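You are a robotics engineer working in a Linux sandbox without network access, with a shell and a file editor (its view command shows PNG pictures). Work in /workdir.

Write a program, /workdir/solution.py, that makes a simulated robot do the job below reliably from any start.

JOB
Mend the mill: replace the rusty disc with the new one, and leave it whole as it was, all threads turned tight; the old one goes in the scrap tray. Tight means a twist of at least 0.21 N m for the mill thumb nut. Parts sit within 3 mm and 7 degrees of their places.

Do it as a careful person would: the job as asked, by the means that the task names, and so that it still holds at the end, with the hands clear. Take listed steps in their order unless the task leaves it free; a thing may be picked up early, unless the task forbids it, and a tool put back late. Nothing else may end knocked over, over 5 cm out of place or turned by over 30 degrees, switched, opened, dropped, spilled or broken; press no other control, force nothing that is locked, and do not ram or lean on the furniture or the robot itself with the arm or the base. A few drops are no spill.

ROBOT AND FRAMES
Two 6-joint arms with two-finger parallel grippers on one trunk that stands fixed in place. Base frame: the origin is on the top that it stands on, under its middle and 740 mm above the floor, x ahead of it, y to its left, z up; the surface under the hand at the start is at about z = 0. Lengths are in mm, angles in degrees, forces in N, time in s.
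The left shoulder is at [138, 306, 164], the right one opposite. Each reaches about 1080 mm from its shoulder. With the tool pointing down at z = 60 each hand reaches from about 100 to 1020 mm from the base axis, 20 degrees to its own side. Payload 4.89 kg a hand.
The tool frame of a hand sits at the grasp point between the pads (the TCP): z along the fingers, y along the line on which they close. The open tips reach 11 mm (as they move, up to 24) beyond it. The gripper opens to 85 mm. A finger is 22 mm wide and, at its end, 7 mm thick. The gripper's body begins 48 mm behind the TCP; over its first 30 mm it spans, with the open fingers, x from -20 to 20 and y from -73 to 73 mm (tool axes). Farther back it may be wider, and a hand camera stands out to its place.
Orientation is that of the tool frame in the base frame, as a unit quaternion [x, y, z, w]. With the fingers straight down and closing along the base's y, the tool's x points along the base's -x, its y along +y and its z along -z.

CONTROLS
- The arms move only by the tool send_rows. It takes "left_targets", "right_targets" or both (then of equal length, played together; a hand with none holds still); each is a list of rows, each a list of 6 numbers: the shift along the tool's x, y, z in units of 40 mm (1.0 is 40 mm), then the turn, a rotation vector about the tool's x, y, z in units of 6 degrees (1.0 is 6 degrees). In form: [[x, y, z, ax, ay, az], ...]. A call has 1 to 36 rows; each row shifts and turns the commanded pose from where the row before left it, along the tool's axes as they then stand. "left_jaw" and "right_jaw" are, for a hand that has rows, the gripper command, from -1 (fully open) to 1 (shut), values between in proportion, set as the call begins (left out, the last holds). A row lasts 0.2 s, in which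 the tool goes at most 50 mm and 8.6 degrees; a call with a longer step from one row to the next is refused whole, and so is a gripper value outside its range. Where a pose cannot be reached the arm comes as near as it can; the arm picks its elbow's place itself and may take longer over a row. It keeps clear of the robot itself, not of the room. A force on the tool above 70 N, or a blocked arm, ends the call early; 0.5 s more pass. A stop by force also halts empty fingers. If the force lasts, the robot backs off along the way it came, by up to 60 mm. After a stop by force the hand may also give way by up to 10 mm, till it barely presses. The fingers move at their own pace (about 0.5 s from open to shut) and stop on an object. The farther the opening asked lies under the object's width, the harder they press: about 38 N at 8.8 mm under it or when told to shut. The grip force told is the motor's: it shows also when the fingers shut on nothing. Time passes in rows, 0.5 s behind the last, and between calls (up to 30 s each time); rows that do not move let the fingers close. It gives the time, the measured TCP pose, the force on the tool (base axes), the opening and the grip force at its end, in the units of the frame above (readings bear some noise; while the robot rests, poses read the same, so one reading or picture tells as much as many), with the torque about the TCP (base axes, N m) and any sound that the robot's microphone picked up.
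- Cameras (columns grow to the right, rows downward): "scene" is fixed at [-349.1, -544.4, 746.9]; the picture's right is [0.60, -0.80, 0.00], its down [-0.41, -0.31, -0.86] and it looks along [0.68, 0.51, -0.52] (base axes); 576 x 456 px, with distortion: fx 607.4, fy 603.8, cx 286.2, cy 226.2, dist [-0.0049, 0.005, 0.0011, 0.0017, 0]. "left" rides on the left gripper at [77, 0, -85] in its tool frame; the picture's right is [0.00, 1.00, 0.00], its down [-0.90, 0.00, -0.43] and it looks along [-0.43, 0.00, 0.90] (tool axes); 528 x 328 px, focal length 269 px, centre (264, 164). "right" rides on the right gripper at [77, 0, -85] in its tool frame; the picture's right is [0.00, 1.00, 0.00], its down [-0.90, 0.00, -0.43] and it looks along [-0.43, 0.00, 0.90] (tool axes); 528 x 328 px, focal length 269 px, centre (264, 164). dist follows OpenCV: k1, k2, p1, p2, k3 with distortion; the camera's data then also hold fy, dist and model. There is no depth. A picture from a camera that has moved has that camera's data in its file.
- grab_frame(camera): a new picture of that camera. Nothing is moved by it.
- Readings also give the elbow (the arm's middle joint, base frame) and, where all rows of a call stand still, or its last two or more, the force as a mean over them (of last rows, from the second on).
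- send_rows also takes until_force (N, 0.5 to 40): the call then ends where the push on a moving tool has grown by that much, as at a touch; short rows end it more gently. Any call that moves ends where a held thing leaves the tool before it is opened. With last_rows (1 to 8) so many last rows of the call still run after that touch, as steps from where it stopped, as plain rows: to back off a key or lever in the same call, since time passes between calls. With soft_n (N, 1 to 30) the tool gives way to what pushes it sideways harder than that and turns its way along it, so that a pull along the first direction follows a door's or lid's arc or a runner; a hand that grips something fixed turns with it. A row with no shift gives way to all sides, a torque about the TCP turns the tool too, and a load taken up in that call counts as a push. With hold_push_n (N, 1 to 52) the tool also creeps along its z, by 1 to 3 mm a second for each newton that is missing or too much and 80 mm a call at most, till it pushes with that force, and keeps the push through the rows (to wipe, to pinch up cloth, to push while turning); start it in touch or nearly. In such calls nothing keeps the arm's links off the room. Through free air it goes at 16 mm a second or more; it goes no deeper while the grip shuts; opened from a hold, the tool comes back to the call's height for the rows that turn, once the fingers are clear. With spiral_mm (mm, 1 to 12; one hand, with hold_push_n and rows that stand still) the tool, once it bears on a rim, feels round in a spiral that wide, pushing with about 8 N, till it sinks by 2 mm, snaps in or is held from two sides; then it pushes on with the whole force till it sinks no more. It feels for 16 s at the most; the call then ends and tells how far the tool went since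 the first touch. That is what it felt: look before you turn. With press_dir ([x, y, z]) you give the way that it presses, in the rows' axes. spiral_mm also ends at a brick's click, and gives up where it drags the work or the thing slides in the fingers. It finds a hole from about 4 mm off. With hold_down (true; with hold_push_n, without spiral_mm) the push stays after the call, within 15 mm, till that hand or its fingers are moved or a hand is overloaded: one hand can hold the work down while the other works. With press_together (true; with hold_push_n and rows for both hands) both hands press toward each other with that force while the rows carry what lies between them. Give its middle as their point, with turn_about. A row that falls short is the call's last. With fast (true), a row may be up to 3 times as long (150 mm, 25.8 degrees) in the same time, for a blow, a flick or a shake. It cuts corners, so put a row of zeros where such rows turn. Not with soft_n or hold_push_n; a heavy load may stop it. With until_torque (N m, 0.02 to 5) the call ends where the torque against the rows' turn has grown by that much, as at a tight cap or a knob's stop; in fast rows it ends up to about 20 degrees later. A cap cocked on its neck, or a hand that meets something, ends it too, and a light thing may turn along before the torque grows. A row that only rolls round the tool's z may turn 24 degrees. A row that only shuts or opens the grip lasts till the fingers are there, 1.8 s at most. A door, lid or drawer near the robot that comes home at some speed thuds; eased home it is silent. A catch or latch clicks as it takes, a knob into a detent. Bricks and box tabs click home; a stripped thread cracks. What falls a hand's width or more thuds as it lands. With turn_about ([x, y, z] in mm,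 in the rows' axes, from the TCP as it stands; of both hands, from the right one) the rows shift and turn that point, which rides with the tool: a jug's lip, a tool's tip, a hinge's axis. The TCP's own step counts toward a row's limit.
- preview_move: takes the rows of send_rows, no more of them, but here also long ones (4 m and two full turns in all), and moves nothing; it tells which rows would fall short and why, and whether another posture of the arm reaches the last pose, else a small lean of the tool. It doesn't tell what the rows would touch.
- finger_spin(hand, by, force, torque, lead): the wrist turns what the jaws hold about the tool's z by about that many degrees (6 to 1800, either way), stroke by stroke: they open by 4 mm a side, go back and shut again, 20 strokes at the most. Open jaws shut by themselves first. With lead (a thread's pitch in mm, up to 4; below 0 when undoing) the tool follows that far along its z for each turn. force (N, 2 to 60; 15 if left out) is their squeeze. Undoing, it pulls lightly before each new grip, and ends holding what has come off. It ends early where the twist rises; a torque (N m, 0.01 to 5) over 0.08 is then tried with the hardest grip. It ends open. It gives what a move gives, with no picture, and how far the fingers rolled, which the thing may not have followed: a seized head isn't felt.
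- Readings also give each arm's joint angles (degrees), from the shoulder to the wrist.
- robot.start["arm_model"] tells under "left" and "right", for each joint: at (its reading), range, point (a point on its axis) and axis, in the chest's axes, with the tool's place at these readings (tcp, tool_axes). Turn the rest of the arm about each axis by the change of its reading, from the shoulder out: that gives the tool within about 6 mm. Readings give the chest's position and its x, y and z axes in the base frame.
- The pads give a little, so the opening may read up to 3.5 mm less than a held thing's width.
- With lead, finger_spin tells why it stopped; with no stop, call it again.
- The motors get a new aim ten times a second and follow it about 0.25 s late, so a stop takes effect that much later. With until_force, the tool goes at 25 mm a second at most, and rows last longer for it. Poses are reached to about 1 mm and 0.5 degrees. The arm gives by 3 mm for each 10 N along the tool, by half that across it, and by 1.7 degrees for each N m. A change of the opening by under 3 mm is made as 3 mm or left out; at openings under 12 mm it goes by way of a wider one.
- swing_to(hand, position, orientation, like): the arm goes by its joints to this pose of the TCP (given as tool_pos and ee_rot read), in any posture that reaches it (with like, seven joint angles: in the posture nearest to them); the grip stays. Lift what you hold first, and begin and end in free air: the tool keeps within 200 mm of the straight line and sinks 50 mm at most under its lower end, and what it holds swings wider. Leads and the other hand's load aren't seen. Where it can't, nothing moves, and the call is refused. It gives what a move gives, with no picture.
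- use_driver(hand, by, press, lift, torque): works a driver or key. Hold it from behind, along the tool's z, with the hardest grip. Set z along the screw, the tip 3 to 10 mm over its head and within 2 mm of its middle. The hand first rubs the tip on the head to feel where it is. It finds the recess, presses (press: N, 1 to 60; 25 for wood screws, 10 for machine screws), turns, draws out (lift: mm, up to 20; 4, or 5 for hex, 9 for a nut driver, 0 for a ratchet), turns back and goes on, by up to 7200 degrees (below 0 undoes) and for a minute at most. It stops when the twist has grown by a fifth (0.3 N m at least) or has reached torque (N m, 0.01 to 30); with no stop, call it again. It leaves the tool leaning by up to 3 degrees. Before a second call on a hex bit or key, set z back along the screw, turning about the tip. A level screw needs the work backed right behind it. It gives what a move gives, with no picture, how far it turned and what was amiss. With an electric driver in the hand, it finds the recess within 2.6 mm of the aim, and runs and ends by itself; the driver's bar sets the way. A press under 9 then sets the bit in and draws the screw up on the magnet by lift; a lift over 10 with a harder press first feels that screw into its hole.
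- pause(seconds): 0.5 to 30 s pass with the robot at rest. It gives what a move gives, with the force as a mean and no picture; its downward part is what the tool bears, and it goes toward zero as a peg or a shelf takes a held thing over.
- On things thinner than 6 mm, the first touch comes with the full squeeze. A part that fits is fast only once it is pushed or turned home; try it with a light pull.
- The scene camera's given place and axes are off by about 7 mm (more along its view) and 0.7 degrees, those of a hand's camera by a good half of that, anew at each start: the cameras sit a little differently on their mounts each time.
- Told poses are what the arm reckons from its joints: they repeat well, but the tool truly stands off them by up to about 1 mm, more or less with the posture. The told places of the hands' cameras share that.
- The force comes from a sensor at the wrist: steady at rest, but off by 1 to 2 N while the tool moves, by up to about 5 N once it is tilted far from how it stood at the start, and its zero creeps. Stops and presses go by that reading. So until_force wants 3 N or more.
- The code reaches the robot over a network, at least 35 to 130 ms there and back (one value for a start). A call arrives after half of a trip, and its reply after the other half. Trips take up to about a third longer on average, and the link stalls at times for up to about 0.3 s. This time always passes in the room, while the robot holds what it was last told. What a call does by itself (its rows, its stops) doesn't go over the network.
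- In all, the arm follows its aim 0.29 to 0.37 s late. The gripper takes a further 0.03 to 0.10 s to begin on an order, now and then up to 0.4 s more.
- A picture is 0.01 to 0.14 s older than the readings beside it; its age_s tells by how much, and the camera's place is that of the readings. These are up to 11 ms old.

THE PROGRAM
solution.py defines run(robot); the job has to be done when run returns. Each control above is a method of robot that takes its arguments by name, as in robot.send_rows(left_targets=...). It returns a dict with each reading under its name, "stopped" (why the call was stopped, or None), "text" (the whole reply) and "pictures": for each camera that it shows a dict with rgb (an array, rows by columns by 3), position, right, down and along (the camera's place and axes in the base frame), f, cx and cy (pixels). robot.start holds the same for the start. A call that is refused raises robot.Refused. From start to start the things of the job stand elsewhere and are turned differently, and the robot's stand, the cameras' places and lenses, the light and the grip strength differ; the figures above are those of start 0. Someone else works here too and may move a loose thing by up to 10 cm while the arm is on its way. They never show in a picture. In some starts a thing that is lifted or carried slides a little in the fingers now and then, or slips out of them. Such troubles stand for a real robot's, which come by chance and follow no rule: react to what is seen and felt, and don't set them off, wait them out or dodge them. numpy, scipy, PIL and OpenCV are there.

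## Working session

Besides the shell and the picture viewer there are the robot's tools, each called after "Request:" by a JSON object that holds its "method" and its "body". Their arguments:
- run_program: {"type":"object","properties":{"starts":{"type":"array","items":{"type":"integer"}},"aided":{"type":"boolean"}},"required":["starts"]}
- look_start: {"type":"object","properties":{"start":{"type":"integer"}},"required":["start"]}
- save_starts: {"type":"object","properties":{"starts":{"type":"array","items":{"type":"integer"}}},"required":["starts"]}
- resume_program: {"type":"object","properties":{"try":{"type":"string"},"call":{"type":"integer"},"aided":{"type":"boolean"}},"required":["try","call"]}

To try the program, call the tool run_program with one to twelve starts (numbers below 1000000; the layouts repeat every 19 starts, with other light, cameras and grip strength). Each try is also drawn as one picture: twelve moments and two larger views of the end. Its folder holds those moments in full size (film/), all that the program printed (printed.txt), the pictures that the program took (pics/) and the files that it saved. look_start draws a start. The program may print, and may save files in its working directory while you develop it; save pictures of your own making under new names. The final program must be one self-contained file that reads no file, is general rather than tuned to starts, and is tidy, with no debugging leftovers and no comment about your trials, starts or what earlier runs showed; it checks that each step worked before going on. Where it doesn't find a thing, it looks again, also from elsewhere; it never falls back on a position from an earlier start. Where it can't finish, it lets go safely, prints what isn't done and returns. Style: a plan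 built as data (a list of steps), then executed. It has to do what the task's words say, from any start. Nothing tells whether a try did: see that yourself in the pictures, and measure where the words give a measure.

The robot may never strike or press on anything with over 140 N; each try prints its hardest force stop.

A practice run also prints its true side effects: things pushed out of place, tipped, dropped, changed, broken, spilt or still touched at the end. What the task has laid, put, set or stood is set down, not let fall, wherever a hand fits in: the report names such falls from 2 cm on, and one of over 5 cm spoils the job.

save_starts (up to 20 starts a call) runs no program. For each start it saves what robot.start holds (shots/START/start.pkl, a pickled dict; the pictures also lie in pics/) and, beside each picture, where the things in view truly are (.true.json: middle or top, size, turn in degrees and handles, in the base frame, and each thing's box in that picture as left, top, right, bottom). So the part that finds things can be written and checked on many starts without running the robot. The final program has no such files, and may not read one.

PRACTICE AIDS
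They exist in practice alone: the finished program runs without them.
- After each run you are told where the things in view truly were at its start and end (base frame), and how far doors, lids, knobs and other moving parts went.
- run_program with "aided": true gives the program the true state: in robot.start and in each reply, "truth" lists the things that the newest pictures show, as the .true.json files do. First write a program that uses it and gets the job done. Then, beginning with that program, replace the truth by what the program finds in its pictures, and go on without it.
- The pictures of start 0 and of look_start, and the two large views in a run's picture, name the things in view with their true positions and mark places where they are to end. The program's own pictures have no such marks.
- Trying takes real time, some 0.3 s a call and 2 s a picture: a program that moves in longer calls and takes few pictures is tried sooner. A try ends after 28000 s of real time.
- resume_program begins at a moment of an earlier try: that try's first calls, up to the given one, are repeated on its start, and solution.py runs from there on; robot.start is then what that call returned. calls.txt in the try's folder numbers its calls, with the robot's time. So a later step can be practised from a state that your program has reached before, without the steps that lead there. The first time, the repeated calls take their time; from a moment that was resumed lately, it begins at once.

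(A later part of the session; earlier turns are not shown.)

```bash
cd /workdir && grep -E "#|PIC.*HELD|preview|stopped|reach" runs/019_start3/log.txt | cut -c1-200 | grep -v "set_down.*FORCE\|feel<unscrew"
```

```text
   # STEP move the right arm out of the way
   # STEP find the mill
   # LOCATE mill q 0.29 at [218.4 -63.8] 8 reach 400  err [ -1.6  -3.8 -39. ] 8.4 tilt 0
   # LOCATE mill q 0.10 at [220.1 -69.9] 180 reach 400  err [  0.1  -9.9 -39. ] 179.9 tilt 0
   # LOCATE mill q 0.41 at [218.7 -63.7] 1 reach 50  err [ -1.3  -3.7 -39. ] 0.9 tilt 0
   # CALIBRATE mount [ 1.6 -1.2  5.5 -0.2  0.5  0.3] mill [220.2 -59.6] 0.2 misfit 0.17
   # STEP look over the bench
   # LOCATE scrap tray q 0.64 at [282.5 238.5] 0 reach 450  err [ 2.5 -1.5  0. ] 0.0 tilt 0 (not in view)
   # LOCATE scrap tray q 0.50 at [282.9 243.4] 0 reach 450 known 4.9 0.4 err [2.9 3.4 0. ] 0.4 tilt 0
   # LOCATE scrap tray q 0.65 at [277.1 239.7] -0 reach 450 known 5.5 -0.5 err [-2.9 -0.3  0. ] -0.5 tilt 0 (not in view)
   # STEP undo the thumb nut
   # STEP take off the thumb nut
   # FREE_SPOT (array([190., 370.]), 2430)
   # LOCATE thumb nut q 0.52 at [410.1 309.4] 41 reach 30 known 0.6 -3.7 err [0.1 0.4 0. ] -3.6 tilt 0
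   # STEP take off the crank
   # FREE_SPOT (array([100., 170.]), 0)
   # LOCATE crank q 0.54 at [319.4 110.3] 0 reach 30 known 0.0 0.5 err [-0.6 -0.5  0. ] 0.5 tilt 0
   # STEP take off the hopper
   # FREE_SPOT (array([310., 470.]), 0)
   # LOCATE hopper q 0.40 at [529.4 409. ] 0 reach 30 known 0.6 0.0 err [ 0.4 -0.   0. ] 0.0 tilt 0
   # STEP take off the auger
   # FREE_SPOT (array([150., 490.]), 0)
   # LOCATE auger q 0.47 at [369.5 429.9] 4 reach 30 known 1.0 4.2 err [-0.5 -0.1  0. ] 4.4 tilt 0
   # STEP take off the runner
   # FREE_SPOT (array([210., 210.]), 0)
179 t320 move<travel<set_down [429.4, 153.9, 74.0] yaw -90.1 tilt 33.1 F [1.5, 2.9, -1.0] T -0.12 w 0.0 stopped in row 7 : the held thing left the tool {'heard': 'thud'}
   # TROUBLE the part slipped out of the fingers
   # LOCATE runner q 0.50 at [432.9 148.4] 0 reach 150 known 3.5 0.5 err [0.9 0.4 0. ] 0.4 tilt 0
   # BEST_GRIP (-90, 33)
   # LOCATE runner q 0.45 at [432.1 148.2] 0 reach 30 known 2.8 0.4 err [0.1 0.2 0. ] 0.2 tilt 0
   # FREE_SPOT (array([210., 210.]), 0)
   # LOCATE runner q 0.44 at [430.7 149.5] 3 reach 30 known 0.3 3.3 err [-0.3  0.5  0. ] 0.4 tilt 0
   # STEP put the rusty disc in the scrap tray
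226 PIC p017 ['sightings', 'find_tray'] HELD rusty disc off [-12.   -0.1 -20.9] turn -1.9 tilt 33
   # LOCATE scrap tray q 0.53 at [281.8 240.4] 0 reach 150 known 1.9 0.4 err [1.8 0.4 0. ] 0.4 tilt 0
227 preview ['scrap', 'succeeds'] left hand would fall short: row 3 (row 3: the arm would meet the robot's body; short by 31.0 mm and 4.0 degrees; no clear posture reaches th
228 preview ['scrap', 'succeeds'] left hand would fall short: row 5, 6 (row 5: the arm would meet the robot's body; short by 98.0 mm and 0.0 degrees; no clear posture reaches
   # LOCATE scrap tray q 0.54 at [282.2 240.8] 0 reach 150 known 2.2 0.4 err [2.2 0.8 0. ] 0.4 tilt 0
   # STEP lay the new disc ready
   # LOCATE new disc q 0.54 at [ 323.6 -212.9] 139 reach 450  err [0.6 1.1 0. ] -0.2 tilt 0
   # LOCATE new disc q 0.54 at [ 324.1 -213.4] 139 reach 150  err [1.1 0.6 0. ] -0.1 tilt 0
   # BEST_GRIP (90, 20)
   # LOCATE new disc q 0.50 at [ 322.7 -214.2] 139 reach 30  err [-0.3 -0.2  0. ] 0.1 tilt 0
259 t432 move<lift<pick [320.0, -216.5, 167.5] yaw 49.0 tilt 19.8 F [-0.7, -0.8, 0.4] T 0.02 w 0.0 stopped in row 5 : the held thing left the tool 
   # TROUBLE the part slipped out of the fingers
   # LOCATE new disc q 0.54 at [ 324.5 -215.9] 135 reach 150 known 3.0 -4.3 err [1.5 0.1 0. ] -0.2 tilt 0
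   # BEST_GRIP (90, 20)
   # LOCATE new disc q 0.50 at [ 323.1 -216.5] 135 reach 30 known 2.5 -3.8 err [ 0.1 -0.5  0. ] 0.2 tilt 0
   # FREE_SPOT (array([320., 200.]), -180)
   # LOCATE new disc q 0.47 at [540.2 140.3] 176 reach 30 known 0.2 -4.1 err [0.2 0.3 0. ] 0.1 tilt 0
   # STEP put on the new disc
   # LOCATE new disc q 0.58 at [540.8 139.3] 176 reach 150 known 1.1 -4.5 err [ 0.8 -0.7  0. ] -0.2 tilt 0
   # BEST_GRIP (-90, 33)
   # LOCATE new disc q 0.45 at [540.1 139.2] 176 reach 30 known 0.9 -4.2 err [ 0.1 -0.8  0. ] 0.0 tilt 0
313 PIC p027 ['has_slid', 'thread_on'] HELD new disc off [-0.3 -0.3  0.2] turn -0.2 tilt 0
   # SLIDE new disc -0.9
315 t518 feel<thread_on<put_on [220.0, -54.4, 72.4] yaw -89.8 tilt 33.1 F [1.7, 2.3, -3.8] T -0.15 w 56.0 stopped in row 33 : FORCE; the commanded pose now lies on the row's line, as far along as the 
   # STEP put on the runner
   # LOCATE runner q 0.46 at [430.6 149.7] 3 reach 150 known 0.4 2.8 err [-0.4  0.7  0. ] -0.1 tilt 0
   # BEST_GRIP (-90, 33)
   # LOCATE runner q 0.45 at [430.7 149.3] 3 reach 30 known 0.2 3.3 err [-0.3  0.3  0. ] 0.4 tilt 0
339 PIC p030 ['has_slid', 'thread_on'] HELD runner off [-0.4 -0.4 -0.6] turn 2.9 tilt 0
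   # SLIDE runner -0.6
343 t556 feel<thread_on<put_on [220.2, -56.7, 87.4] yaw -89.9 tilt 32.9 F [1.6, 3.4, -3.8] T -0.14 w 55.2 stopped in row 30 : FORCE; the commanded pose now lies on the row's line, as far along as the 
   # STEP put on the auger
   # LOCATE auger q 0.37 at [370.7 430. ] 36 reach 150 known 0.8 -24.2 err [0.7 0.  0. ] -24.0 tilt 0
   # BEST_GRIP (-90, 0.0)
   # LOCATE auger q 0.45 at [369.8 430. ] 7 reach 30 known 0.7 6.5 err [-0.2 -0.   0. ] 6.6 tilt 0
365 PIC p033 ['has_slid', 'thread_on'] HELD auger off [ 0.9  0.2 -1.6] turn -6.2 tilt 0
   # SLIDE auger -1.6
369 t593 feel<thread_on<put_on [220.4, -59.6, 153.1] yaw -89.8 tilt 0.1 F [0.7, 0.3, 1.1] T 0.02 w 29.7 stopped in row 27 : FORCE; the commanded pose now lies on the row's line, as far along as the to
370 t594 feel<thread_on<put_on [220.0, -59.6, 153.0] yaw -89.8 tilt 0.2 F [0.1, 0.1, 1.2] T 0.02 w 29.7 stopped in row 3 : FORCE; the commanded pose now lies on the row's line, as far along as the too
372 PIC p034 ['has_slid', 'thread_on'] HELD auger off [ 1.4 -0.  -1.5] turn -6.2 tilt 0
   # SLIDE auger -0.5
375 t598 feel<thread_on<put_on [220.4, -59.7, 152.5] yaw -83.9 tilt 0.1 F [0.4, -0.1, 0.6] T 0.01 w 29.7 stopped in row 4 : FORCE; the commanded pose now lies on the row's line, as far along as the to
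377 PIC p035 ['has_slid', 'thread_on'] HELD auger off [ 0.3 -0.4 -1. ] turn -7.1 tilt 0
   # SLIDE auger -0.4
380 t602 feel<thread_on<put_on [220.4, -59.7, 153.0] yaw -95.7 tilt 0.1 F [0.1, 0.6, 0.8] T 0.01 w 29.7 stopped in row 4 : FORCE; the commanded pose now lies on the row's line, as far along as the too
382 PIC p036 ['has_slid', 'thread_on'] HELD auger off [ 1.3 -0.3 -1.5] turn -7.3 tilt 0
   # SLIDE auger 0.5
385 t607 feel<thread_on<put_on [220.0, -59.5, 146.6] yaw -77.7 tilt 0.3 F [0.0, 0.6, 0.8] T 0.03 w 29.7 stopped in row 4 : FORCE; the commanded pose now lies on the row's line, as far along as the too
   # STEP put on the hopper
   # LOCATE hopper q 0.52 at [529. 409.] 0 reach 150 known 0.4 0.0 err [ 0. -0.  0.] 0.0 tilt 0
   # BEST_GRIP (90, 0.0)
   # LOCATE hopper q 0.42 at [529.3 409. ] 0 reach 30 known 0.4 0.1 err [0.3 0.  0. ] 0.1 tilt 0
411 PIC p039 ['has_slid', 'thread_on'] HELD hopper off [ 0.2 -0.2 -0.9] turn -0.2 tilt 0
   # SLIDE hopper -1.9
415 t653 feel<thread_on<put_on [220.1, 9.6, 139.6] yaw 90.2 tilt 0.5 F [0.6, 0.5, -1.6] T 0.02 w 8.1 stopped in row 34 : FORCE; the commanded pose now lies on the row's line, as far along as the tool 
   # STEP put on the crank
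   # LOCATE crank q 0.53 at [319.  109.5] 0 reach 150 known 0.9 0.3 err [-1.  -1.3  0. ] 0.2 tilt 0
   # BEST_GRIP (90, 0.0)
   # LOCATE crank q 0.56 at [319.5 108.8] 0 reach 30 known 1.5 0.4 err [-0.5 -1.9  0. ] 0.4 tilt 0
437 PIC p042 ['has_slid', 'thread_on'] HELD crank off [-0.1  0.4 -0.2] turn 0.8 tilt 0
   # SLIDE crank -2.2
440 t684 feel<thread_on<put_on [220.2, -60.2, 170.6] yaw 90.2 tilt 0.1 F [0.3, 0.3, 0.9] T 0.02 w 28.8 stopped in row 13 : FORCE; the commanded pose now lies on the row's line, as far along as the too
   # STEP put on the thumb nut
   # LOCATE thumb nut q 0.46 at [410.  309.9] 32 reach 150 known 0.1 -12.8 err [0.  0.9 0. ] -12.8 tilt 0
   # BEST_GRIP (67.5, 0.0)
   # LOCATE thumb nut q 0.54 at [410.1 309.7] 42 reach 30 known 0.3 -2.9 err [0.1 0.7 0. ] -2.9 tilt 0
463 PIC p045 ['has_slid', 'thread_on'] HELD thumb nut off [-0.3 -0.6  3.6] turn -0.2 tilt 0
   # SLIDE thumb nut 3.8
465 t716 feel<thread_on<put_on [220.0, -60.1, 191.5] yaw 67.7 tilt 0.3 F [0.6, 0.3, 1.1] T 0.04 w 28.8 stopped in row 8 : FORCE; the commanded pose now lies on the row's line, as far along as the tool
   # STEP screw the thumb nut tight
517 t814 roll<turn_nut<tighten [219.7, -59.7, 188.0] yaw 158.0 tilt 0.0 F [-1.2, 2.0, 2.0] T 0.01 w 28.8 stopped in row 30 : the torque grew by the amount asked 
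   # STEP check the mill and draw the hand clear
   # LOCATE mill q 0.53 at [220.1 -59.9] 2 reach 20  err [  0.1   0.1 -39. ] 1.9 tilt 0
```

View /workdir/runs/019_start3/film.png

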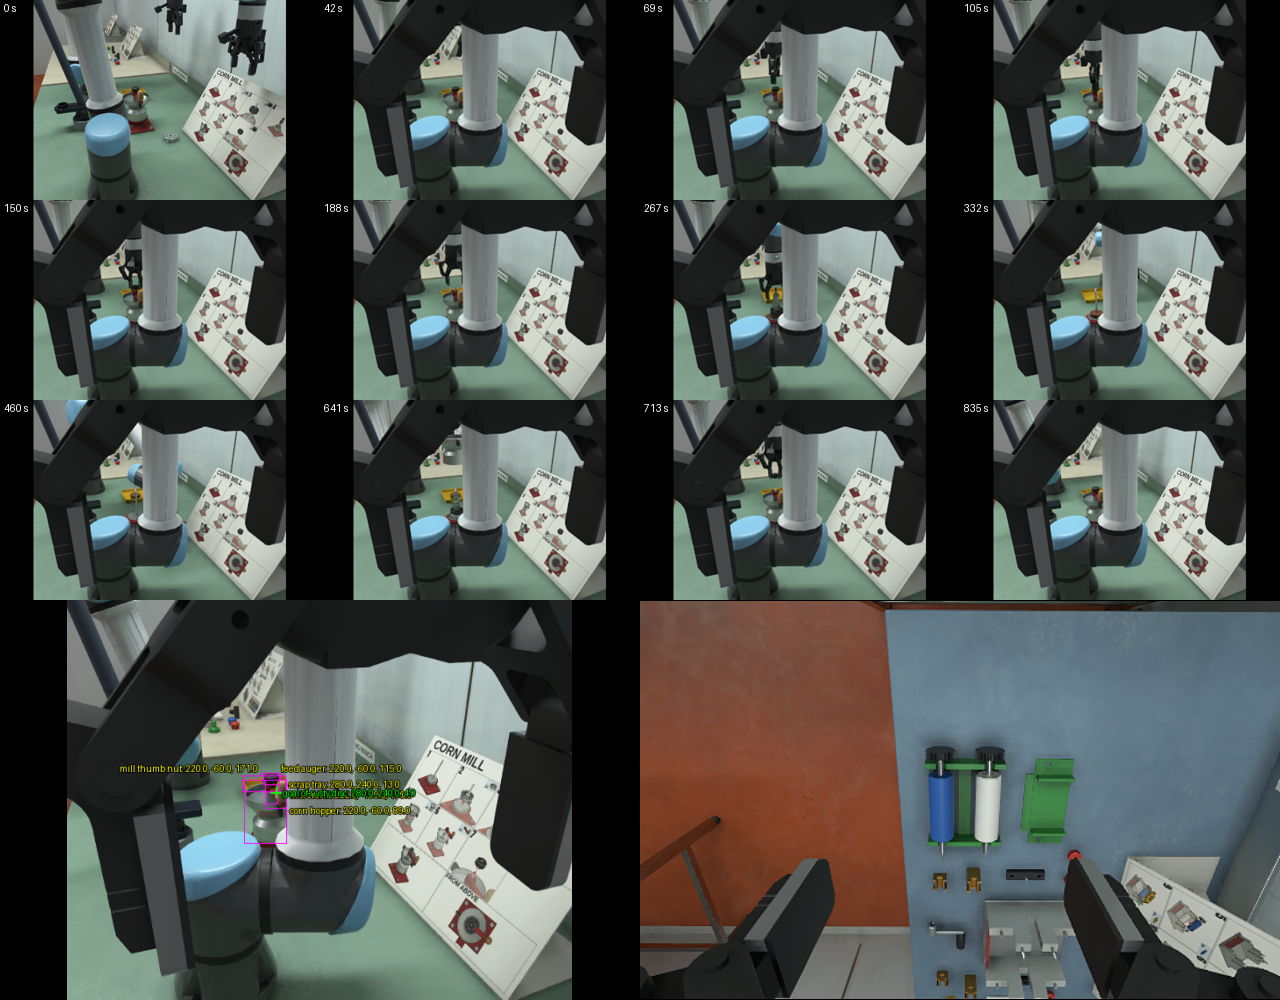

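```bash
cd /workdir && wc -l src/*.py dev/log.py && cat src/a_arm.py
```

```text
  214 src/a_arm.py
  260 src/b_see.py
  142 src/c_parts.py
  465 src/d_job.py
   81 dev/log.py
 1162 total
"""Mend the corn mill: swap its rusty disc for the new one and build it up again.

The left arm does the work and sees with its hand camera; the right arm keeps out of the way.
Lengths are in mm, angles in degrees, forces in N, all in the base frame unless said otherwise.
"""
import math
from dataclasses import dataclass, replace

import cv2
import numpy as np
from scipy.optimize import least_squares
from scipy.spatial.transform import Rotation

UP = np.array([0.0, 0.0, 1.0])
FINGERS_DOWN = np.diag([-1.0, 1.0, -1.0])


class Trouble(Exception):
    """A step did not work out."""


def vec(x, y, z=0.0):
    return np.array([x, y, z], float)


def apart(one, other):
    """The level distance between points."""
    return np.linalg.norm((one - other)[..., :2], axis=-1)


def about_z(angle):
    return Rotation.from_euler("z", angle, degrees=True).as_matrix()


def about_y(angle):
    return Rotation.from_euler("y", angle, degrees=True).as_matrix()


def nearest(angle, to, period):
    """The angle that equals `angle` up to whole periods and lies nearest to `to`."""
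    return angle + period * round((to - angle) / period)


# ---------------------------------------------------------------- moving

@dataclass(frozen=True)
class Pose:
    """A hand pose: fingers down, leant towards the camera's side, then turned about the vertical."""
    pos: np.ndarray
    yaw: float = 0.0
    lean: float = 0.0

    @staticmethod
    def of(pos, rot):
        yaw = math.degrees(math.atan2(-rot[0, 1], rot[1, 1]))
        fingers = about_z(-yaw) @ rot[:, 2]
        return Pose(pos, yaw, math.degrees(math.atan2(fingers[0], -fingers[2])))

    @property
    def rot(self):
        return about_z(self.yaw) @ about_y(-self.lean) @ FINGERS_DOWN

    def raised(self, by):
        return replace(self, pos=self.pos + by * UP)

    def at_height(self, z):
        return self.raised(z - self.pos[2])


class Arm:
    """One arm. Rows count from the commanded pose, so that pose is tracked here as the aim."""
    STILL = [0.0] * 6

    def __init__(self, robot, side):
        self.robot, self.side = robot, side
        self.reply = robot.start
        self.base = vec(*robot.start["arm_model"][side]["point"][0]) + robot.start["chest position"]
        self.least_width = 0    # fingers that close further have lost what they held
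        self.trust_readings()

    def reading(self, name):
        return np.array(self.reply[f"{self.side}_{name}"], float)

    @property
    def pos(self):
        return self.reading("tool_pos")

    @property
    def rot(self):
        return Rotation.from_quat(self.reading("ee_rot")).as_matrix()

    @property
    def width(self):
        return float(self.reading("width"))

    @property
    def twist(self):
        return float(self.reading("torque")[2])

    @property
    def pose(self):
        """The pose as measured."""
        return Pose.of(self.pos, self.rot)

    @property
    def aim(self):
        """The pose as commanded."""
        return Pose.of(self.aim_pos, self.aim_rot)

    @property
    def wind(self):
        """How far the last joint stands from the middle of its range."""
        return float(self.reading("joint angles")[-1])

    def bearing(self, pos):
        return math.degrees(math.atan2(pos[1] - self.base[1], pos[0] - self.base[0]))

    def trust_readings(self):
        self.aim_pos, self.aim_rot = self.pos, self.rot

    def send(self, rows, **options):
        """Plays rows; tells whether they ran to their end."""
        try:
            self.reply = self.robot.send_rows(**{f"{self.side}_targets": rows}, **options)
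        except self.robot.Refused as refusal:
            raise Trouble(f"a move was refused: {refusal}") from refusal
        if self.width < self.least_width:
            self.least_width = 0
            self.trust_readings()
            raise Trouble("the part slipped out of the fingers")
        return not self.reply["stopped"] and not any("out of reach" in key for key in self.reply)

    def way_to(self, target, step, start=None):
        """The poses on the straight way to the target, one for each row, turning so that the wrist unwinds."""
        start = start or self.aim
        shift, lean = target.pos - start.pos, target.lean - start.lean
        yaw = nearest(target.yaw - start.yaw, self.bearing(target.pos) - self.bearing(start.pos) - self.wind, 360)
        count = max(1, math.ceil(np.linalg.norm(shift) / step), math.ceil(math.hypot(yaw, lean) / 7))
        return [Pose(start.pos + share * shift, start.yaw + share * yaw, start.lean + share * lean)
                for share in np.arange(1, count + 1) / count]

    def rows_along(self, way):
        rows, pos, rot = [], self.aim_pos, self.aim_rot
        for pose in way:
            turn = Rotation.from_matrix(rot.T @ pose.rot).as_rotvec(degrees=True)
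            rows.append(np.r_[rot.T @ (pose.pos - pos) / 40, turn / 6].tolist())
            pos, rot = pose.pos, pose.rot
        return rows

    def follow(self, way, **options):
        """Follows the poses; tells whether it got to the last one."""
        for first in range(0, len(way), 36):
            piece = way[first:first + 36]
            start, end = self.aim_pos, piece[-1]
            if not self.send(self.rows_along(piece), **options):
                self.trust_readings()
                line = end.pos - start
                if "until_force" in options and self.reply["stopped"] and line.any():
                    self.aim_pos = start + line * (self.pos - start).dot(line) / line.dot(line)
                    self.aim_rot = end.rot
                return False
            self.aim_pos, self.aim_rot = end.pos, end.rot
        return True

    def move(self, target):
        """Goes through free air."""
        if not self.follow(self.way_to(target, 35)):
            raise Trouble(f"the {self.side} arm was stopped on its way")
        drift = Rotation.from_matrix(self.aim_rot.T @ self.rot).as_rotvec()
        self.aim_pos = self.aim_pos + 0.4 * (self.pos - self.aim_pos)
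        self.aim_rot = self.aim_rot @ Rotation.from_rotvec(0.4 * drift).as_matrix()

    def settle(self, target):
        """Goes through free air, and corrects until the readings agree with the target."""
        self.move(target)
        for _ in range(2):
            if apart(self.pos, target.pos) > 0.55:
                self.aim_pos = self.pos
                self.move(target)

    def feel(self, target, force, step=4):
        """Goes slowly towards the target; tells whether it met something first."""
        return not self.follow(self.way_to(target, step), until_force=force)

    def roll(self, angle, sink=0.0, step=22.5, **options):
        """Turns about the fingers' axis, anticlockwise from above; tells whether it ran to its end."""
        count = math.ceil(abs(angle) / step)
        done = self.send([[0, 0, sink / count / 40, 0, 0, -angle / count / 6]] * count, **options)
        if done:
            self.aim_pos = self.aim_pos + sink * self.aim_rot[:, 2]
            self.aim_rot = self.aim_rot @ about_z(-angle)
        else:
            self.trust_readings()
        return done

    def spiral(self, radius, force):
        """Feels round for the hole, pushing straight down."""
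        self.send([self.STILL] * 3, hold_push_n=force, spiral_mm=radius, press_dir=(self.rot.T @ -UP).tolist())
        self.trust_readings()

    def jaws(self, opening):
        self.least_width = 0
        self.send([self.STILL] * 2, **{f"{self.side}_jaw": 1 - 2 * opening / 85})

    def can_pass(self, poses):
        """Whether the arm reaches all the way through these poses."""
        way = []
        for pose in poses:
            way += self.way_to(pose, 40, way[-1] if way else None)[2::3] + [pose]
        try:
            reply = self.robot.preview_move(**{f"{self.side}_targets": self.rows_along(way)})
        except self.robot.Refused:
            return False
        return "every row is in reach" in reply["text"]
```

```bash
cd /workdir && cat src/b_see.py
```

```text
# ---------------------------------------------------------------- seeing

@dataclass(frozen=True)
class Place:
    """Where a part is: the middle of its underside, and its turn about the vertical."""
    pos: np.ndarray
    turn: float = 0.0

    def raised(self, by):
        return replace(self, pos=self.pos + by * UP)

    def turned_near(self, turn, period):
        return replace(self, turn=nearest(self.turn, turn, period))


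# Colours against the bench's own, as logs of red/green, blue/green and brightness: (middle, spread).
GREEN = ((0, 0, -0.2), (0.05, 0.045, 0.8))
DARK = ((0.14, 0.125, -0.8), (0.06, 0.055, 0.5))
HOLE = ((0.08, 0.06, -1.9), (0.15, 0.12, 0.55))
STEEL = ((0.16, 0.105, 0.2), (0.07, 0.05, 0.5))
RED = ((0.85, 0.06, -0.7), (0.22, 0.08, 0.55))
TAN = ((0.38, -0.25, 0.05), (0.08, 0.13, 0.45))
BRASS = ((0.31, -0.33, -0.5), (0.1, 0.2, 0.55))
YELLOW = ((0.39, -0.8, 0), (0.09, 0.42, 0.55))
RUST = ((0.55, -0.15, -0.55), (0.09, 0.09, 0.45))

# How the outside of an edge compares with its inside.
LIGHTER, DARKER, EITHER = 1, -1, 0


def likeness(colours, tint):
    return np.exp(-0.5 * (((colours - np.float32(tint[0])) / np.float32(tint[1])) ** 2).sum(axis=-1))


class Picture:
    """A picture of the hand camera. The mount is the camera's error: a shift and a turn in its own axes."""

    def __init__(self, shot, mount):
        self.told = np.array(shot["position"], float), np.column_stack([shot["right"], shot["down"], shot["along"]])
        self.focal, self.centre = shot["f"], np.array([shot["cx"], shot["cy"]], float)
        logs = np.log(cv2.GaussianBlur(shot["rgb"].astype(np.float32), (0, 0), 0.8) + 12)
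        colour = np.dstack([logs[..., 0] - logs[..., 1], logs[..., 2] - logs[..., 1], logs[..., 1]])
        red, blue = colour[..., 0], colour[..., 1]
        greenish = (red + blue < -0.25) & (red < -0.1) & (blue > -0.3)
        self.colour = colour - np.float32(np.median(colour[greenish], axis=0) if greenish.any() else (-0.22, -0.12, 5))
        self.remount(mount)

    def remount(self, mount):
        position, axes = self.told
        self.position = position + axes @ mount[:3]
        self.axes = axes @ Rotation.from_rotvec(mount[3:], degrees=True).as_matrix()

    @property
    def target(self):
        """The point of the bench in the middle of the picture."""
        return self.position - self.axes[:, 2] * self.position[2] / self.axes[2, 2]

    def local(self, points):
        return (points - self.position) @ self.axes

    def project(self, points):
        local = self.local(points)
        return local[..., :2] / np.maximum(local[..., 2:], 1.0) * self.focal + self.centre

    def colours(self, pixels):
        """The colours at these pixels; beyond the picture's border they are NaN."""
        return cv2.remap(self.colour, pixels.astype(np.float32), None, cv2.INTER_LINEAR,
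                         borderMode=cv2.BORDER_CONSTANT, borderValue=(np.nan,) * 3)


def ring(radius, z, count=24, x=0.0, y=0.0):
    """Points on a level circle, each with its outward direction."""
    angles = (np.arange(count) + 0.5) * 2 * np.pi / count
    outward = np.column_stack([np.cos(angles), np.sin(angles), np.zeros(count)])
    return np.hstack([vec(x, y, z) + radius * outward, outward])


def line(start, end, count=4):
    """Points on a straight edge, each with the level direction to its right."""
    start, end = vec(*start), vec(*end)
    outward = np.cross(end - start, UP)
    shares = (np.arange(count)[:, None] + 0.5) / count
    return np.hstack([start + shares * (end - start), np.tile(outward / np.linalg.norm(outward), (count, 1))])


def polygon(sides, radius, z, count=3):
    """The sides of a regular polygon with a corner along x."""
    corners = [about_z(360 * k / sides) @ vec(radius, 0, z) for k in range(sides + 1)]
    return np.vstack([line(a, b, count) for a, b in zip(corners, corners[1:])])


def tabs(half_width, inner, outer, z):
    """The outlines of two tabs that stand out along +y and -y."""
    corners = [(half_width, inner, z), (half_width, outer, z), (-half_width, outer, z), (-half_width, inner, z)]
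    one = np.vstack([line(a, b) for a, b in zip(corners, corners[1:])])
    return np.vstack([one, one * [-1, -1, 1, -1, -1, 1]])


class Looks:
    """What a part looks like, in its own frame.

    edges: its upper edges; skirt: its lower edges, which count where they face the camera;
    core: coloured patches that are alike at any turn; marks: those that tell its turn.
    """

    def __init__(self, edges, core, marks=(), skirt=()):
        self.edges = np.vstack([points for _, points in [*edges, *skirt]])
        self.shades = np.concatenate([[shade] * len(points) for shade, points in [*edges, *skirt]])
        self.on_skirt = np.arange(len(self.edges)) >= sum(len(points) for _, points in edges)
        self.core, self.patches = core, [*core, *marks]
        self.middle = (self.edges[:, :3].min(axis=0) + self.edges[:, :3].max(axis=0)) / 2 * (1, 1, 0)
        self.radius = float(apart(self.edges[:, :3], self.middle).max())

    def sharpness(self, picture, pos, rot):
        """For each pose, how clearly the picture shows the edges there, from 0 to 1."""
        points = pos[:, None] + self.edges[:, :3] @ rot.transpose(0, 2, 1)
        outward = self.edges[:, 3:] @ rot.transpose(0, 2, 1)
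        pixels = picture.project(points)
        across = picture.project(points + outward) - pixels
        across /= np.linalg.norm(across, axis=-1, keepdims=True) + 1e-9
        step = np.nan_to_num(picture.colours(pixels + across) - picture.colours(pixels - across))
        contrast = np.linalg.norm(step * np.float32((1.5, 1.5, 1)), axis=-1) * (step[..., 2] * self.shades >= 0)
        shown = ~self.on_skirt | (((picture.position - points) * outward).sum(axis=-1).mean(axis=0) > 15)
        return (contrast / (contrast + 0.25))[:, shown].mean(axis=1)

    @staticmethod
    def tint(picture, pos, rot, patches):
        """For each pose, how well the picture's colours match the patches there, from 0 to 1."""
        matches = [np.nan_to_num(likeness(picture.colours(picture.project(
            pos[:, None] + points[:, :3] @ rot.transpose(0, 2, 1))), tint)).mean(axis=1) for tint, points in patches]
        return np.exp(np.log(np.array(matches) + 0.05).mean(axis=0))

    def match(self, picture, places, weight):
        """Edges and colours together, for rows of x, y, z and turn."""
        pos, rot = places[:, :3], about_z(places[:, 3:])
        return self.sharpness(picture, pos, rot) + weight * self.tint(picture, pos, rot, self.patches)

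    def quality(self, picture, place):
        """High only where both the edges and the colours are there."""
        pos, rot = place.pos[None], about_z(place.turn)[None]
        return float((self.sharpness(picture, pos, rot) * self.tint(picture, pos, rot, self.patches))[0])


def lattice(*axes):
    return np.stack(np.meshgrid(*axes, indexing="ij"), axis=-1).reshape(-1, len(axes)).astype(float)


def climb(score, start, steps, rounds=5):
    """Looks for the best score on ever finer lattices round the start."""
    pattern = lattice(*[step * np.arange(-2, 3) if step else [0] for step in steps])
    for _ in range(rounds):
        tries = start + pattern
        start = tries[score(tries).argmax()]
        pattern = pattern / 2
    return start


def locate(picture, part, near, reach, depth_step=0):
    """The part's likeliest place within reach of a point at its height, and how well it matches there."""
    looks = part.looks
    cell = float(np.clip(np.linalg.norm(near - picture.position) / 90, reach / 85, 6))
    span = cell * np.arange(-math.ceil(reach / cell), math.ceil(reach / cell) + 1)
    spots = near + lattice(span, span, [0])
    rough = looks.tint(picture, spots, np.eye(3)[None], looks.core).reshape(len(span), -1)
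    peaks = np.flatnonzero(rough == cv2.dilate(rough, np.ones((5, 5))))
    found = []
    for peak in peaks[np.argsort(-rough.flat[peaks])[:6]]:
        shifts = cell * 0.5 * np.arange(-3, 4)
        tries = np.r_[spots[peak], 0] + lattice(shifts, shifts, [0], np.arange(0, part.period, 5))
        best = tries[looks.match(picture, tries, 1).argmax()]
        best = climb(lambda places: looks.match(picture, places, 0.2), best, (cell / 2, cell / 2, depth_step, 2))
        found.append(Place(best[:3], best[3]))
    return max(((place, looks.quality(picture, place)) for place in found), key=lambda find: find[1])


def calibrate(pictures, mill):
    """Finds the camera's mount error and the mill's true place from views of the nut and the hopper on it."""
    def fit_at(mount):
        pictures[0].remount(mount)
        return locate(pictures[0], HOPPER, mill.pos + HOPPER.seat * UP, 18)[1]

    mount = max(lattice([0], [0], np.arange(-24, 25, 4), [0], [0], [0]), key=fit_at)
    for reach in (18, 6, 4):
        sights = []
        for picture in pictures:
            picture.remount(mount)
            nut, _ = locate(picture, NUT, mill.pos + NUT.seat * UP, reach)
            hopper, _ = locate(picture, HOPPER, mill.pos + HOPPER.seat * UP, reach, depth_step=2)
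            sights.append((picture, picture.project(nut.pos + NUT.height * UP),
                           picture.local(hopper.pos + HOPPER.height * UP), hopper.turn))

        def misses(guess):
            result = [guess[:3] / 20, guess[3:6] / 3, guess[8:] / 6]
            for view, nut_pixel, rim_middle, _ in sights:
                view.remount(guess[:6])
                result.append(view.project(vec(*guess[6:8], NUT.seat + NUT.height)) - nut_pixel)
                rim = vec(*(guess[6:8] + guess[8:]), HOPPER.seat + HOPPER.height)
                result.append((view.local(rim) - rim_middle) * (1.5, 1.5, 0.5))
            return np.concatenate(result)

        fit = least_squares(misses, np.r_[mount, mill.pos[:2], 0, 0], loss="soft_l1", f_scale=0.4)
        mount = fit.x[:6]
        mill = Place(vec(*fit.x[6:8]), float(np.median([nearest(sight[3], mill.turn, 180) for sight in sights])))
    return mount, mill, float(np.percentile(np.abs(fit.fun), 80))


def slide_of(picture, part, place, pose):
    """How much higher a held part lies than the hand should have it. It may be shifted and pitched as well."""
    level = about_z(pose.yaw)

    def score(slides):
        pitch = level @ about_y(slides[:, 2:]) @ level.T
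        pos = pose.pos + pitch @ (place.pos - pose.pos) + slides[:, :2] @ np.array([level[:, 0], UP])
        rot = pitch @ about_z(place.turn)
        looks = part.looks
        return (looks.sharpness(picture, pos, rot) + 0.3 * looks.tint(picture, pos, rot, looks.patches)
                - 0.004 * slides[:, 0] ** 2 - 0.0015 * np.abs(slides[:, 2]))

    tries = lattice((-1, 0, 1), np.arange(-30, 6, 0.75), np.arange(-18, 19, 3))
    return climb(score, tries[score(tries).argmax()], (0.5, 0.5, 1.5), rounds=3)[1]


class Bench:
    """How high things stand on the bench, cell by cell. Where it was never seen bare, they count as tall."""
    CELL = 5

    def __init__(self):
        xs, ys = np.arange(-100, 1000, self.CELL), np.arange(-700, 900, self.CELL)
        self.cells = lattice(xs, ys, [0]).reshape(len(xs), len(ys), 3)
        self.heights = np.full(self.cells.shape[:2], np.inf, np.float32)

    def add(self, picture):
        bare = np.uint8(likeness(picture.colours(picture.project(self.cells)), GREEN) > 0.1)
        self.heights[cv2.medianBlur(bare, 3) > 0] = 0

    def cap(self, pos, radius, height):
        """Notes that nothing round this point is higher than that."""
        self.heights[(apart(self.cells, pos) < radius) & (self.heights > height)] = height

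    def block(self, pos, radius):
        self.heights[apart(self.cells, pos) < radius] = np.inf

    def room(self, balls, shifts, places):
        """For each shift of these balls (middle, radius), their least gap to what reaches up to them.

        The parts at the given places are in the way as well.
        """
        heights = cv2.morphologyEx(self.heights, cv2.MORPH_OPEN, np.ones((3, 3)))
        for part, place in places.items():
            covered = apart(self.cells, place.pos + about_z(place.turn) @ part.looks.middle) < part.looks.radius + 3
            heights[covered] = np.maximum(heights[covered], place.pos[2] + part.height)
        gaps = []
        for middle, radius in balls:
            low = np.uint8(heights <= max(middle[2] - radius, 0))
            index = np.rint((shifts + middle - self.cells[0, 0])[..., :2] / self.CELL).astype(int)
            index = index.clip(0, np.array(low.shape) - 1)
            gaps.append(self.CELL * cv2.distanceTransform(low, cv2.DIST_L2, 5)[index[..., 0], index[..., 1]] - radius)
        return np.min(gaps, axis=0)
```

```bash
cd /workdir && cat src/c_parts.py
```

```text
# ---------------------------------------------------------------- the parts

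@dataclass(frozen=True, eq=False)
class Grip:
    """How a part is held: the hand's pose in the part's frame, and how unwelcome that is."""
    offset: np.ndarray
    yaw: float
    lean: float = 0.0
    cost: float = 0.0

    def pose(self, place):
        return Pose(place.pos + about_z(place.turn) @ self.offset, place.turn + self.yaw, self.lean)

    def place(self, pose):
        turn = pose.yaw - self.yaw
        return Place(pose.pos - about_z(turn) @ self.offset, turn)


@dataclass(frozen=True, eq=False)
class Part:
    name: str
    looks: Looks
    height: float
    period: float          # it is alike after this turn
    sure: float            # a match of this quality is the part
    doubt: float = 4       # its turn is seen to within this
    seat: float = 0        # height of its underside on the mill
    key: float = 0         # how far it stays up there when it is turned wrongly
    width: float = 0       # between the fingers
    opening: float = 0     # of the fingers on the way to it
    grips: tuple = ()      # the first one fits on the mill, the others serve on the bench
    aside: tuple = (0, 0)  # where it is best laid down, from the mill, if there is room


def hand_balls(pose, opening):
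    """Balls round the fingertips, the knuckles, the camera, the gripper's body and the wrist."""
    tip = opening / 2 + 4
    balls = [(0, tip, 8, 14), (0, -tip, 8, 14), (0, 52, -60, 25), (0, -52, -60, 25),
             (77, 0, -85, 35), (0, 0, -120, 48), (0, 0, -242, 70)]
    return [(pose.pos + pose.rot @ ball[:3], ball[3]) for ball in balls]


def upright_grips(offset, yaw, *other_turns):
    return (Grip(offset, yaw), *[Grip(offset, yaw + turn, cost=20) for turn in other_turns])


def rim_grip(yaw, lean, cost=0):
    """The fingertips on a disc's rim, just above its underside."""
    slant = math.radians(abs(lean))
    offset = vec(-0.15 * lean, 0, 2 + 19.7 * math.cos(slant) + 11 * math.sin(slant))
    return Grip(about_z(yaw) @ offset, yaw, lean, cost)


def hopper_top(z):
    return [(DARKER, ring(58, z, 48)), (LIGHTER, ring(55, z, 48)), (LIGHTER, tabs(4, 59, 80, z))]


def crank_arm(z):
    return [(RED, line((0, -20, z + 14), (0, -60, z + 14), 8)), (TAN, ring(5, z + 46, 8, y=-80))]


def disc_looks(tint):
    return Looks(
        edges=[(EITHER, ring(28, 16, 32)), (LIGHTER, ring(4.8, 16, 10)), (EITHER, tabs(4.7, 28.5, 37, 11))],
        skirt=[(EITHER, ring(28, 0))],
        core=[(tint, ring(10, 16, 8)), (tint, ring(23, 16, 12)), (GREEN, ring(38, 12, 14))],
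        marks=[(tint, np.vstack([ring(2, 11, 3, y=32.5), ring(2, 11, 3, y=-32.5)]))])


# The hand leans on the mill's discs, so that the spindle passes beside the gripper's body.
RIM_GRIPS = (rim_grip(-90, 33), *[rim_grip(side + skew, lean, 20 + 0.3 * abs(lean) + 0.6 * abs(skew))
                                  for side in (90, -90) for skew in (0, 30, -30) for lean in (0, 20, -20)])
TRAY_CORNERS = [(65, -75, 25), (65, 75, 25), (-65, 75, 25), (-65, -75, 25), (65, -75, 25)]

NUT = Part(
    "thumb nut",
    Looks(edges=[(LIGHTER, ring(4.2, 18, 16)), (DARKER, ring(5.9, 18, 16)), (EITHER, polygon(8, 15.5, 18))],
          skirt=[(LIGHTER, ring(15, 0, 16))],
          core=[(BRASS, ring(5, 18, 8)), (DARK, ring(11, 18, 10))]),
    height=18, period=45, sure=0.23, doubt=23, seat=162, width=29.5, opening=55,
    grips=upright_grips(vec(0, 0, 26), 67.5, -90, 180, 90), aside=(190, 370))
CRANK = Part(
    "crank",
    Looks(edges=[(EITHER, ring(14.5, 18)), (LIGHTER, ring(5.2, 18, 10)), (EITHER, ring(7.8, 52, 10, y=-80)),
                 (EITHER, line((8, -62, 14), (8, -18, 14), 10)), (EITHER, line((-8, -18, 14), (-8, -62, 14), 10))],
          core=[(RED, ring(10, 18, 10)), (GREEN, ring(22, 18, 10))],
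          marks=crank_arm(0)),
    height=52, period=360, sure=0.25, seat=144, key=9, width=28.8, opening=55,
    grips=upright_grips(vec(0, 0, 27), 90, 180), aside=(90, 180))
HOPPER = Part(
    "hopper",
    Looks(edges=hopper_top(100),
          core=[(STEEL, ring(56.5, 100)), (DARK, ring(44, 100, 16)), (GREEN, ring(68, 100, 16))],
          marks=[(DARK, np.vstack([line((0, 62, 100), (0, 78, 100)), line((0, -62, 100), (0, -78, 100))]))]),
    height=100, period=180, sure=0.2, seat=39, width=8, opening=35,
    grips=(*upright_grips(vec(0, 69.5, 100), 90, 180), Grip(vec(0, -69.5, 100), -90, cost=20)), aside=(310, 470))
AUGER = Part(
    "auger",
    Looks(edges=[(LIGHTER, ring(4.3, 75)), (EITHER, polygon(6, 8.7, 75))],
          core=[(HOLE, ring(1.5, 75, 5)), (STEEL, ring(6.5, 75, 10)), (GREEN, ring(20, 70, 10))]),
    height=75, period=60, sure=0.3, doubt=30, seat=78, key=9, width=29.9, opening=60,
    grips=upright_grips(vec(0, 0, 67.5), -90, 90, 180, -90), aside=(150, 490))
RUNNER = Part(
    "runner",
    Looks(edges=[(EITHER, ring(28, 16, 32)), (LIGHTER, ring(4.3, 25, 10)), (EITHER, polygon(6, 9.2, 25, 2)),
                 *[(LIGHTER, ring(4.3, 16, 6, x, y)) for x, y in ring(21, 0, 6)[:, :2]]],
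          skirt=[(LIGHTER, ring(28, 0))],
          core=[(DARK, ring(13, 16, 8)), (DARK, ring(25, 16, 12)), (GREEN, ring(38, 12, 14)),
                (HOLE, ring(1.5, 25, 4))]),
    height=25, period=60, sure=0.23, seat=62, width=56, opening=72, grips=RIM_GRIPS, aside=(210, 200))
OLD_DISC = Part(
    "rusty disc", disc_looks(RUST),
    height=16, period=180, sure=0.2, seat=46, key=10, width=56, opening=72, grips=RIM_GRIPS, aside=(320, 200))
NEW_DISC = replace(OLD_DISC, name="new disc", looks=disc_looks(STEEL), sure=0.28)
TRAY = Part(
    "scrap tray",
    Looks(edges=[(EITHER, line(a, b, 10)) for a, b in zip(TRAY_CORNERS, TRAY_CORNERS[1:])],
          core=[(YELLOW, ring(40, 25, 12)), (YELLOW, ring(60, 25)), (GREEN, ring(105, 25))]),
    height=25, period=180, sure=0.25)
MILL = Part(
    "mill",
    Looks(edges=hopper_top(139),
          core=[(STEEL, ring(56.5, 139)), (DARK, ring(44, 139, 16)), (DARK, ring(11, 180, 8)),
                (GREEN, ring(85, 139, 12))],
          marks=crank_arm(144)),
    height=180, period=360, sure=0.15)

SPINDLE_TOP = 178
HOUSING_TOP = 56
CLEAR_HEIGHT = 290     # above all that stands on the bench
TRAY_FLOOR = 4
PITCH = 1.25
THREAD = 6 * PITCH     # the loose nut rests this far above its seat
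STROKE = 270           # of the wrist, on the nut
TIGHT = 0.33           # N m, with a margin over what the job asks
ATTEMPTS = 6

WIDE_VIEWS = [Pose(vec(330, -150, 430), 0, -15), Pose(vec(330, 250, 430), 0, -15)]
BENCH_VIEWS = [vec(170, 150, 430), vec(170, 400, 430), vec(0, -100, 430)]    # from the mill
RIGHT_ARM_WAY = [Pose(vec(480, -480, 480), -10), Pose(vec(330, -800, 480), -55), Pose(vec(60, -880, 480), -90)]
```

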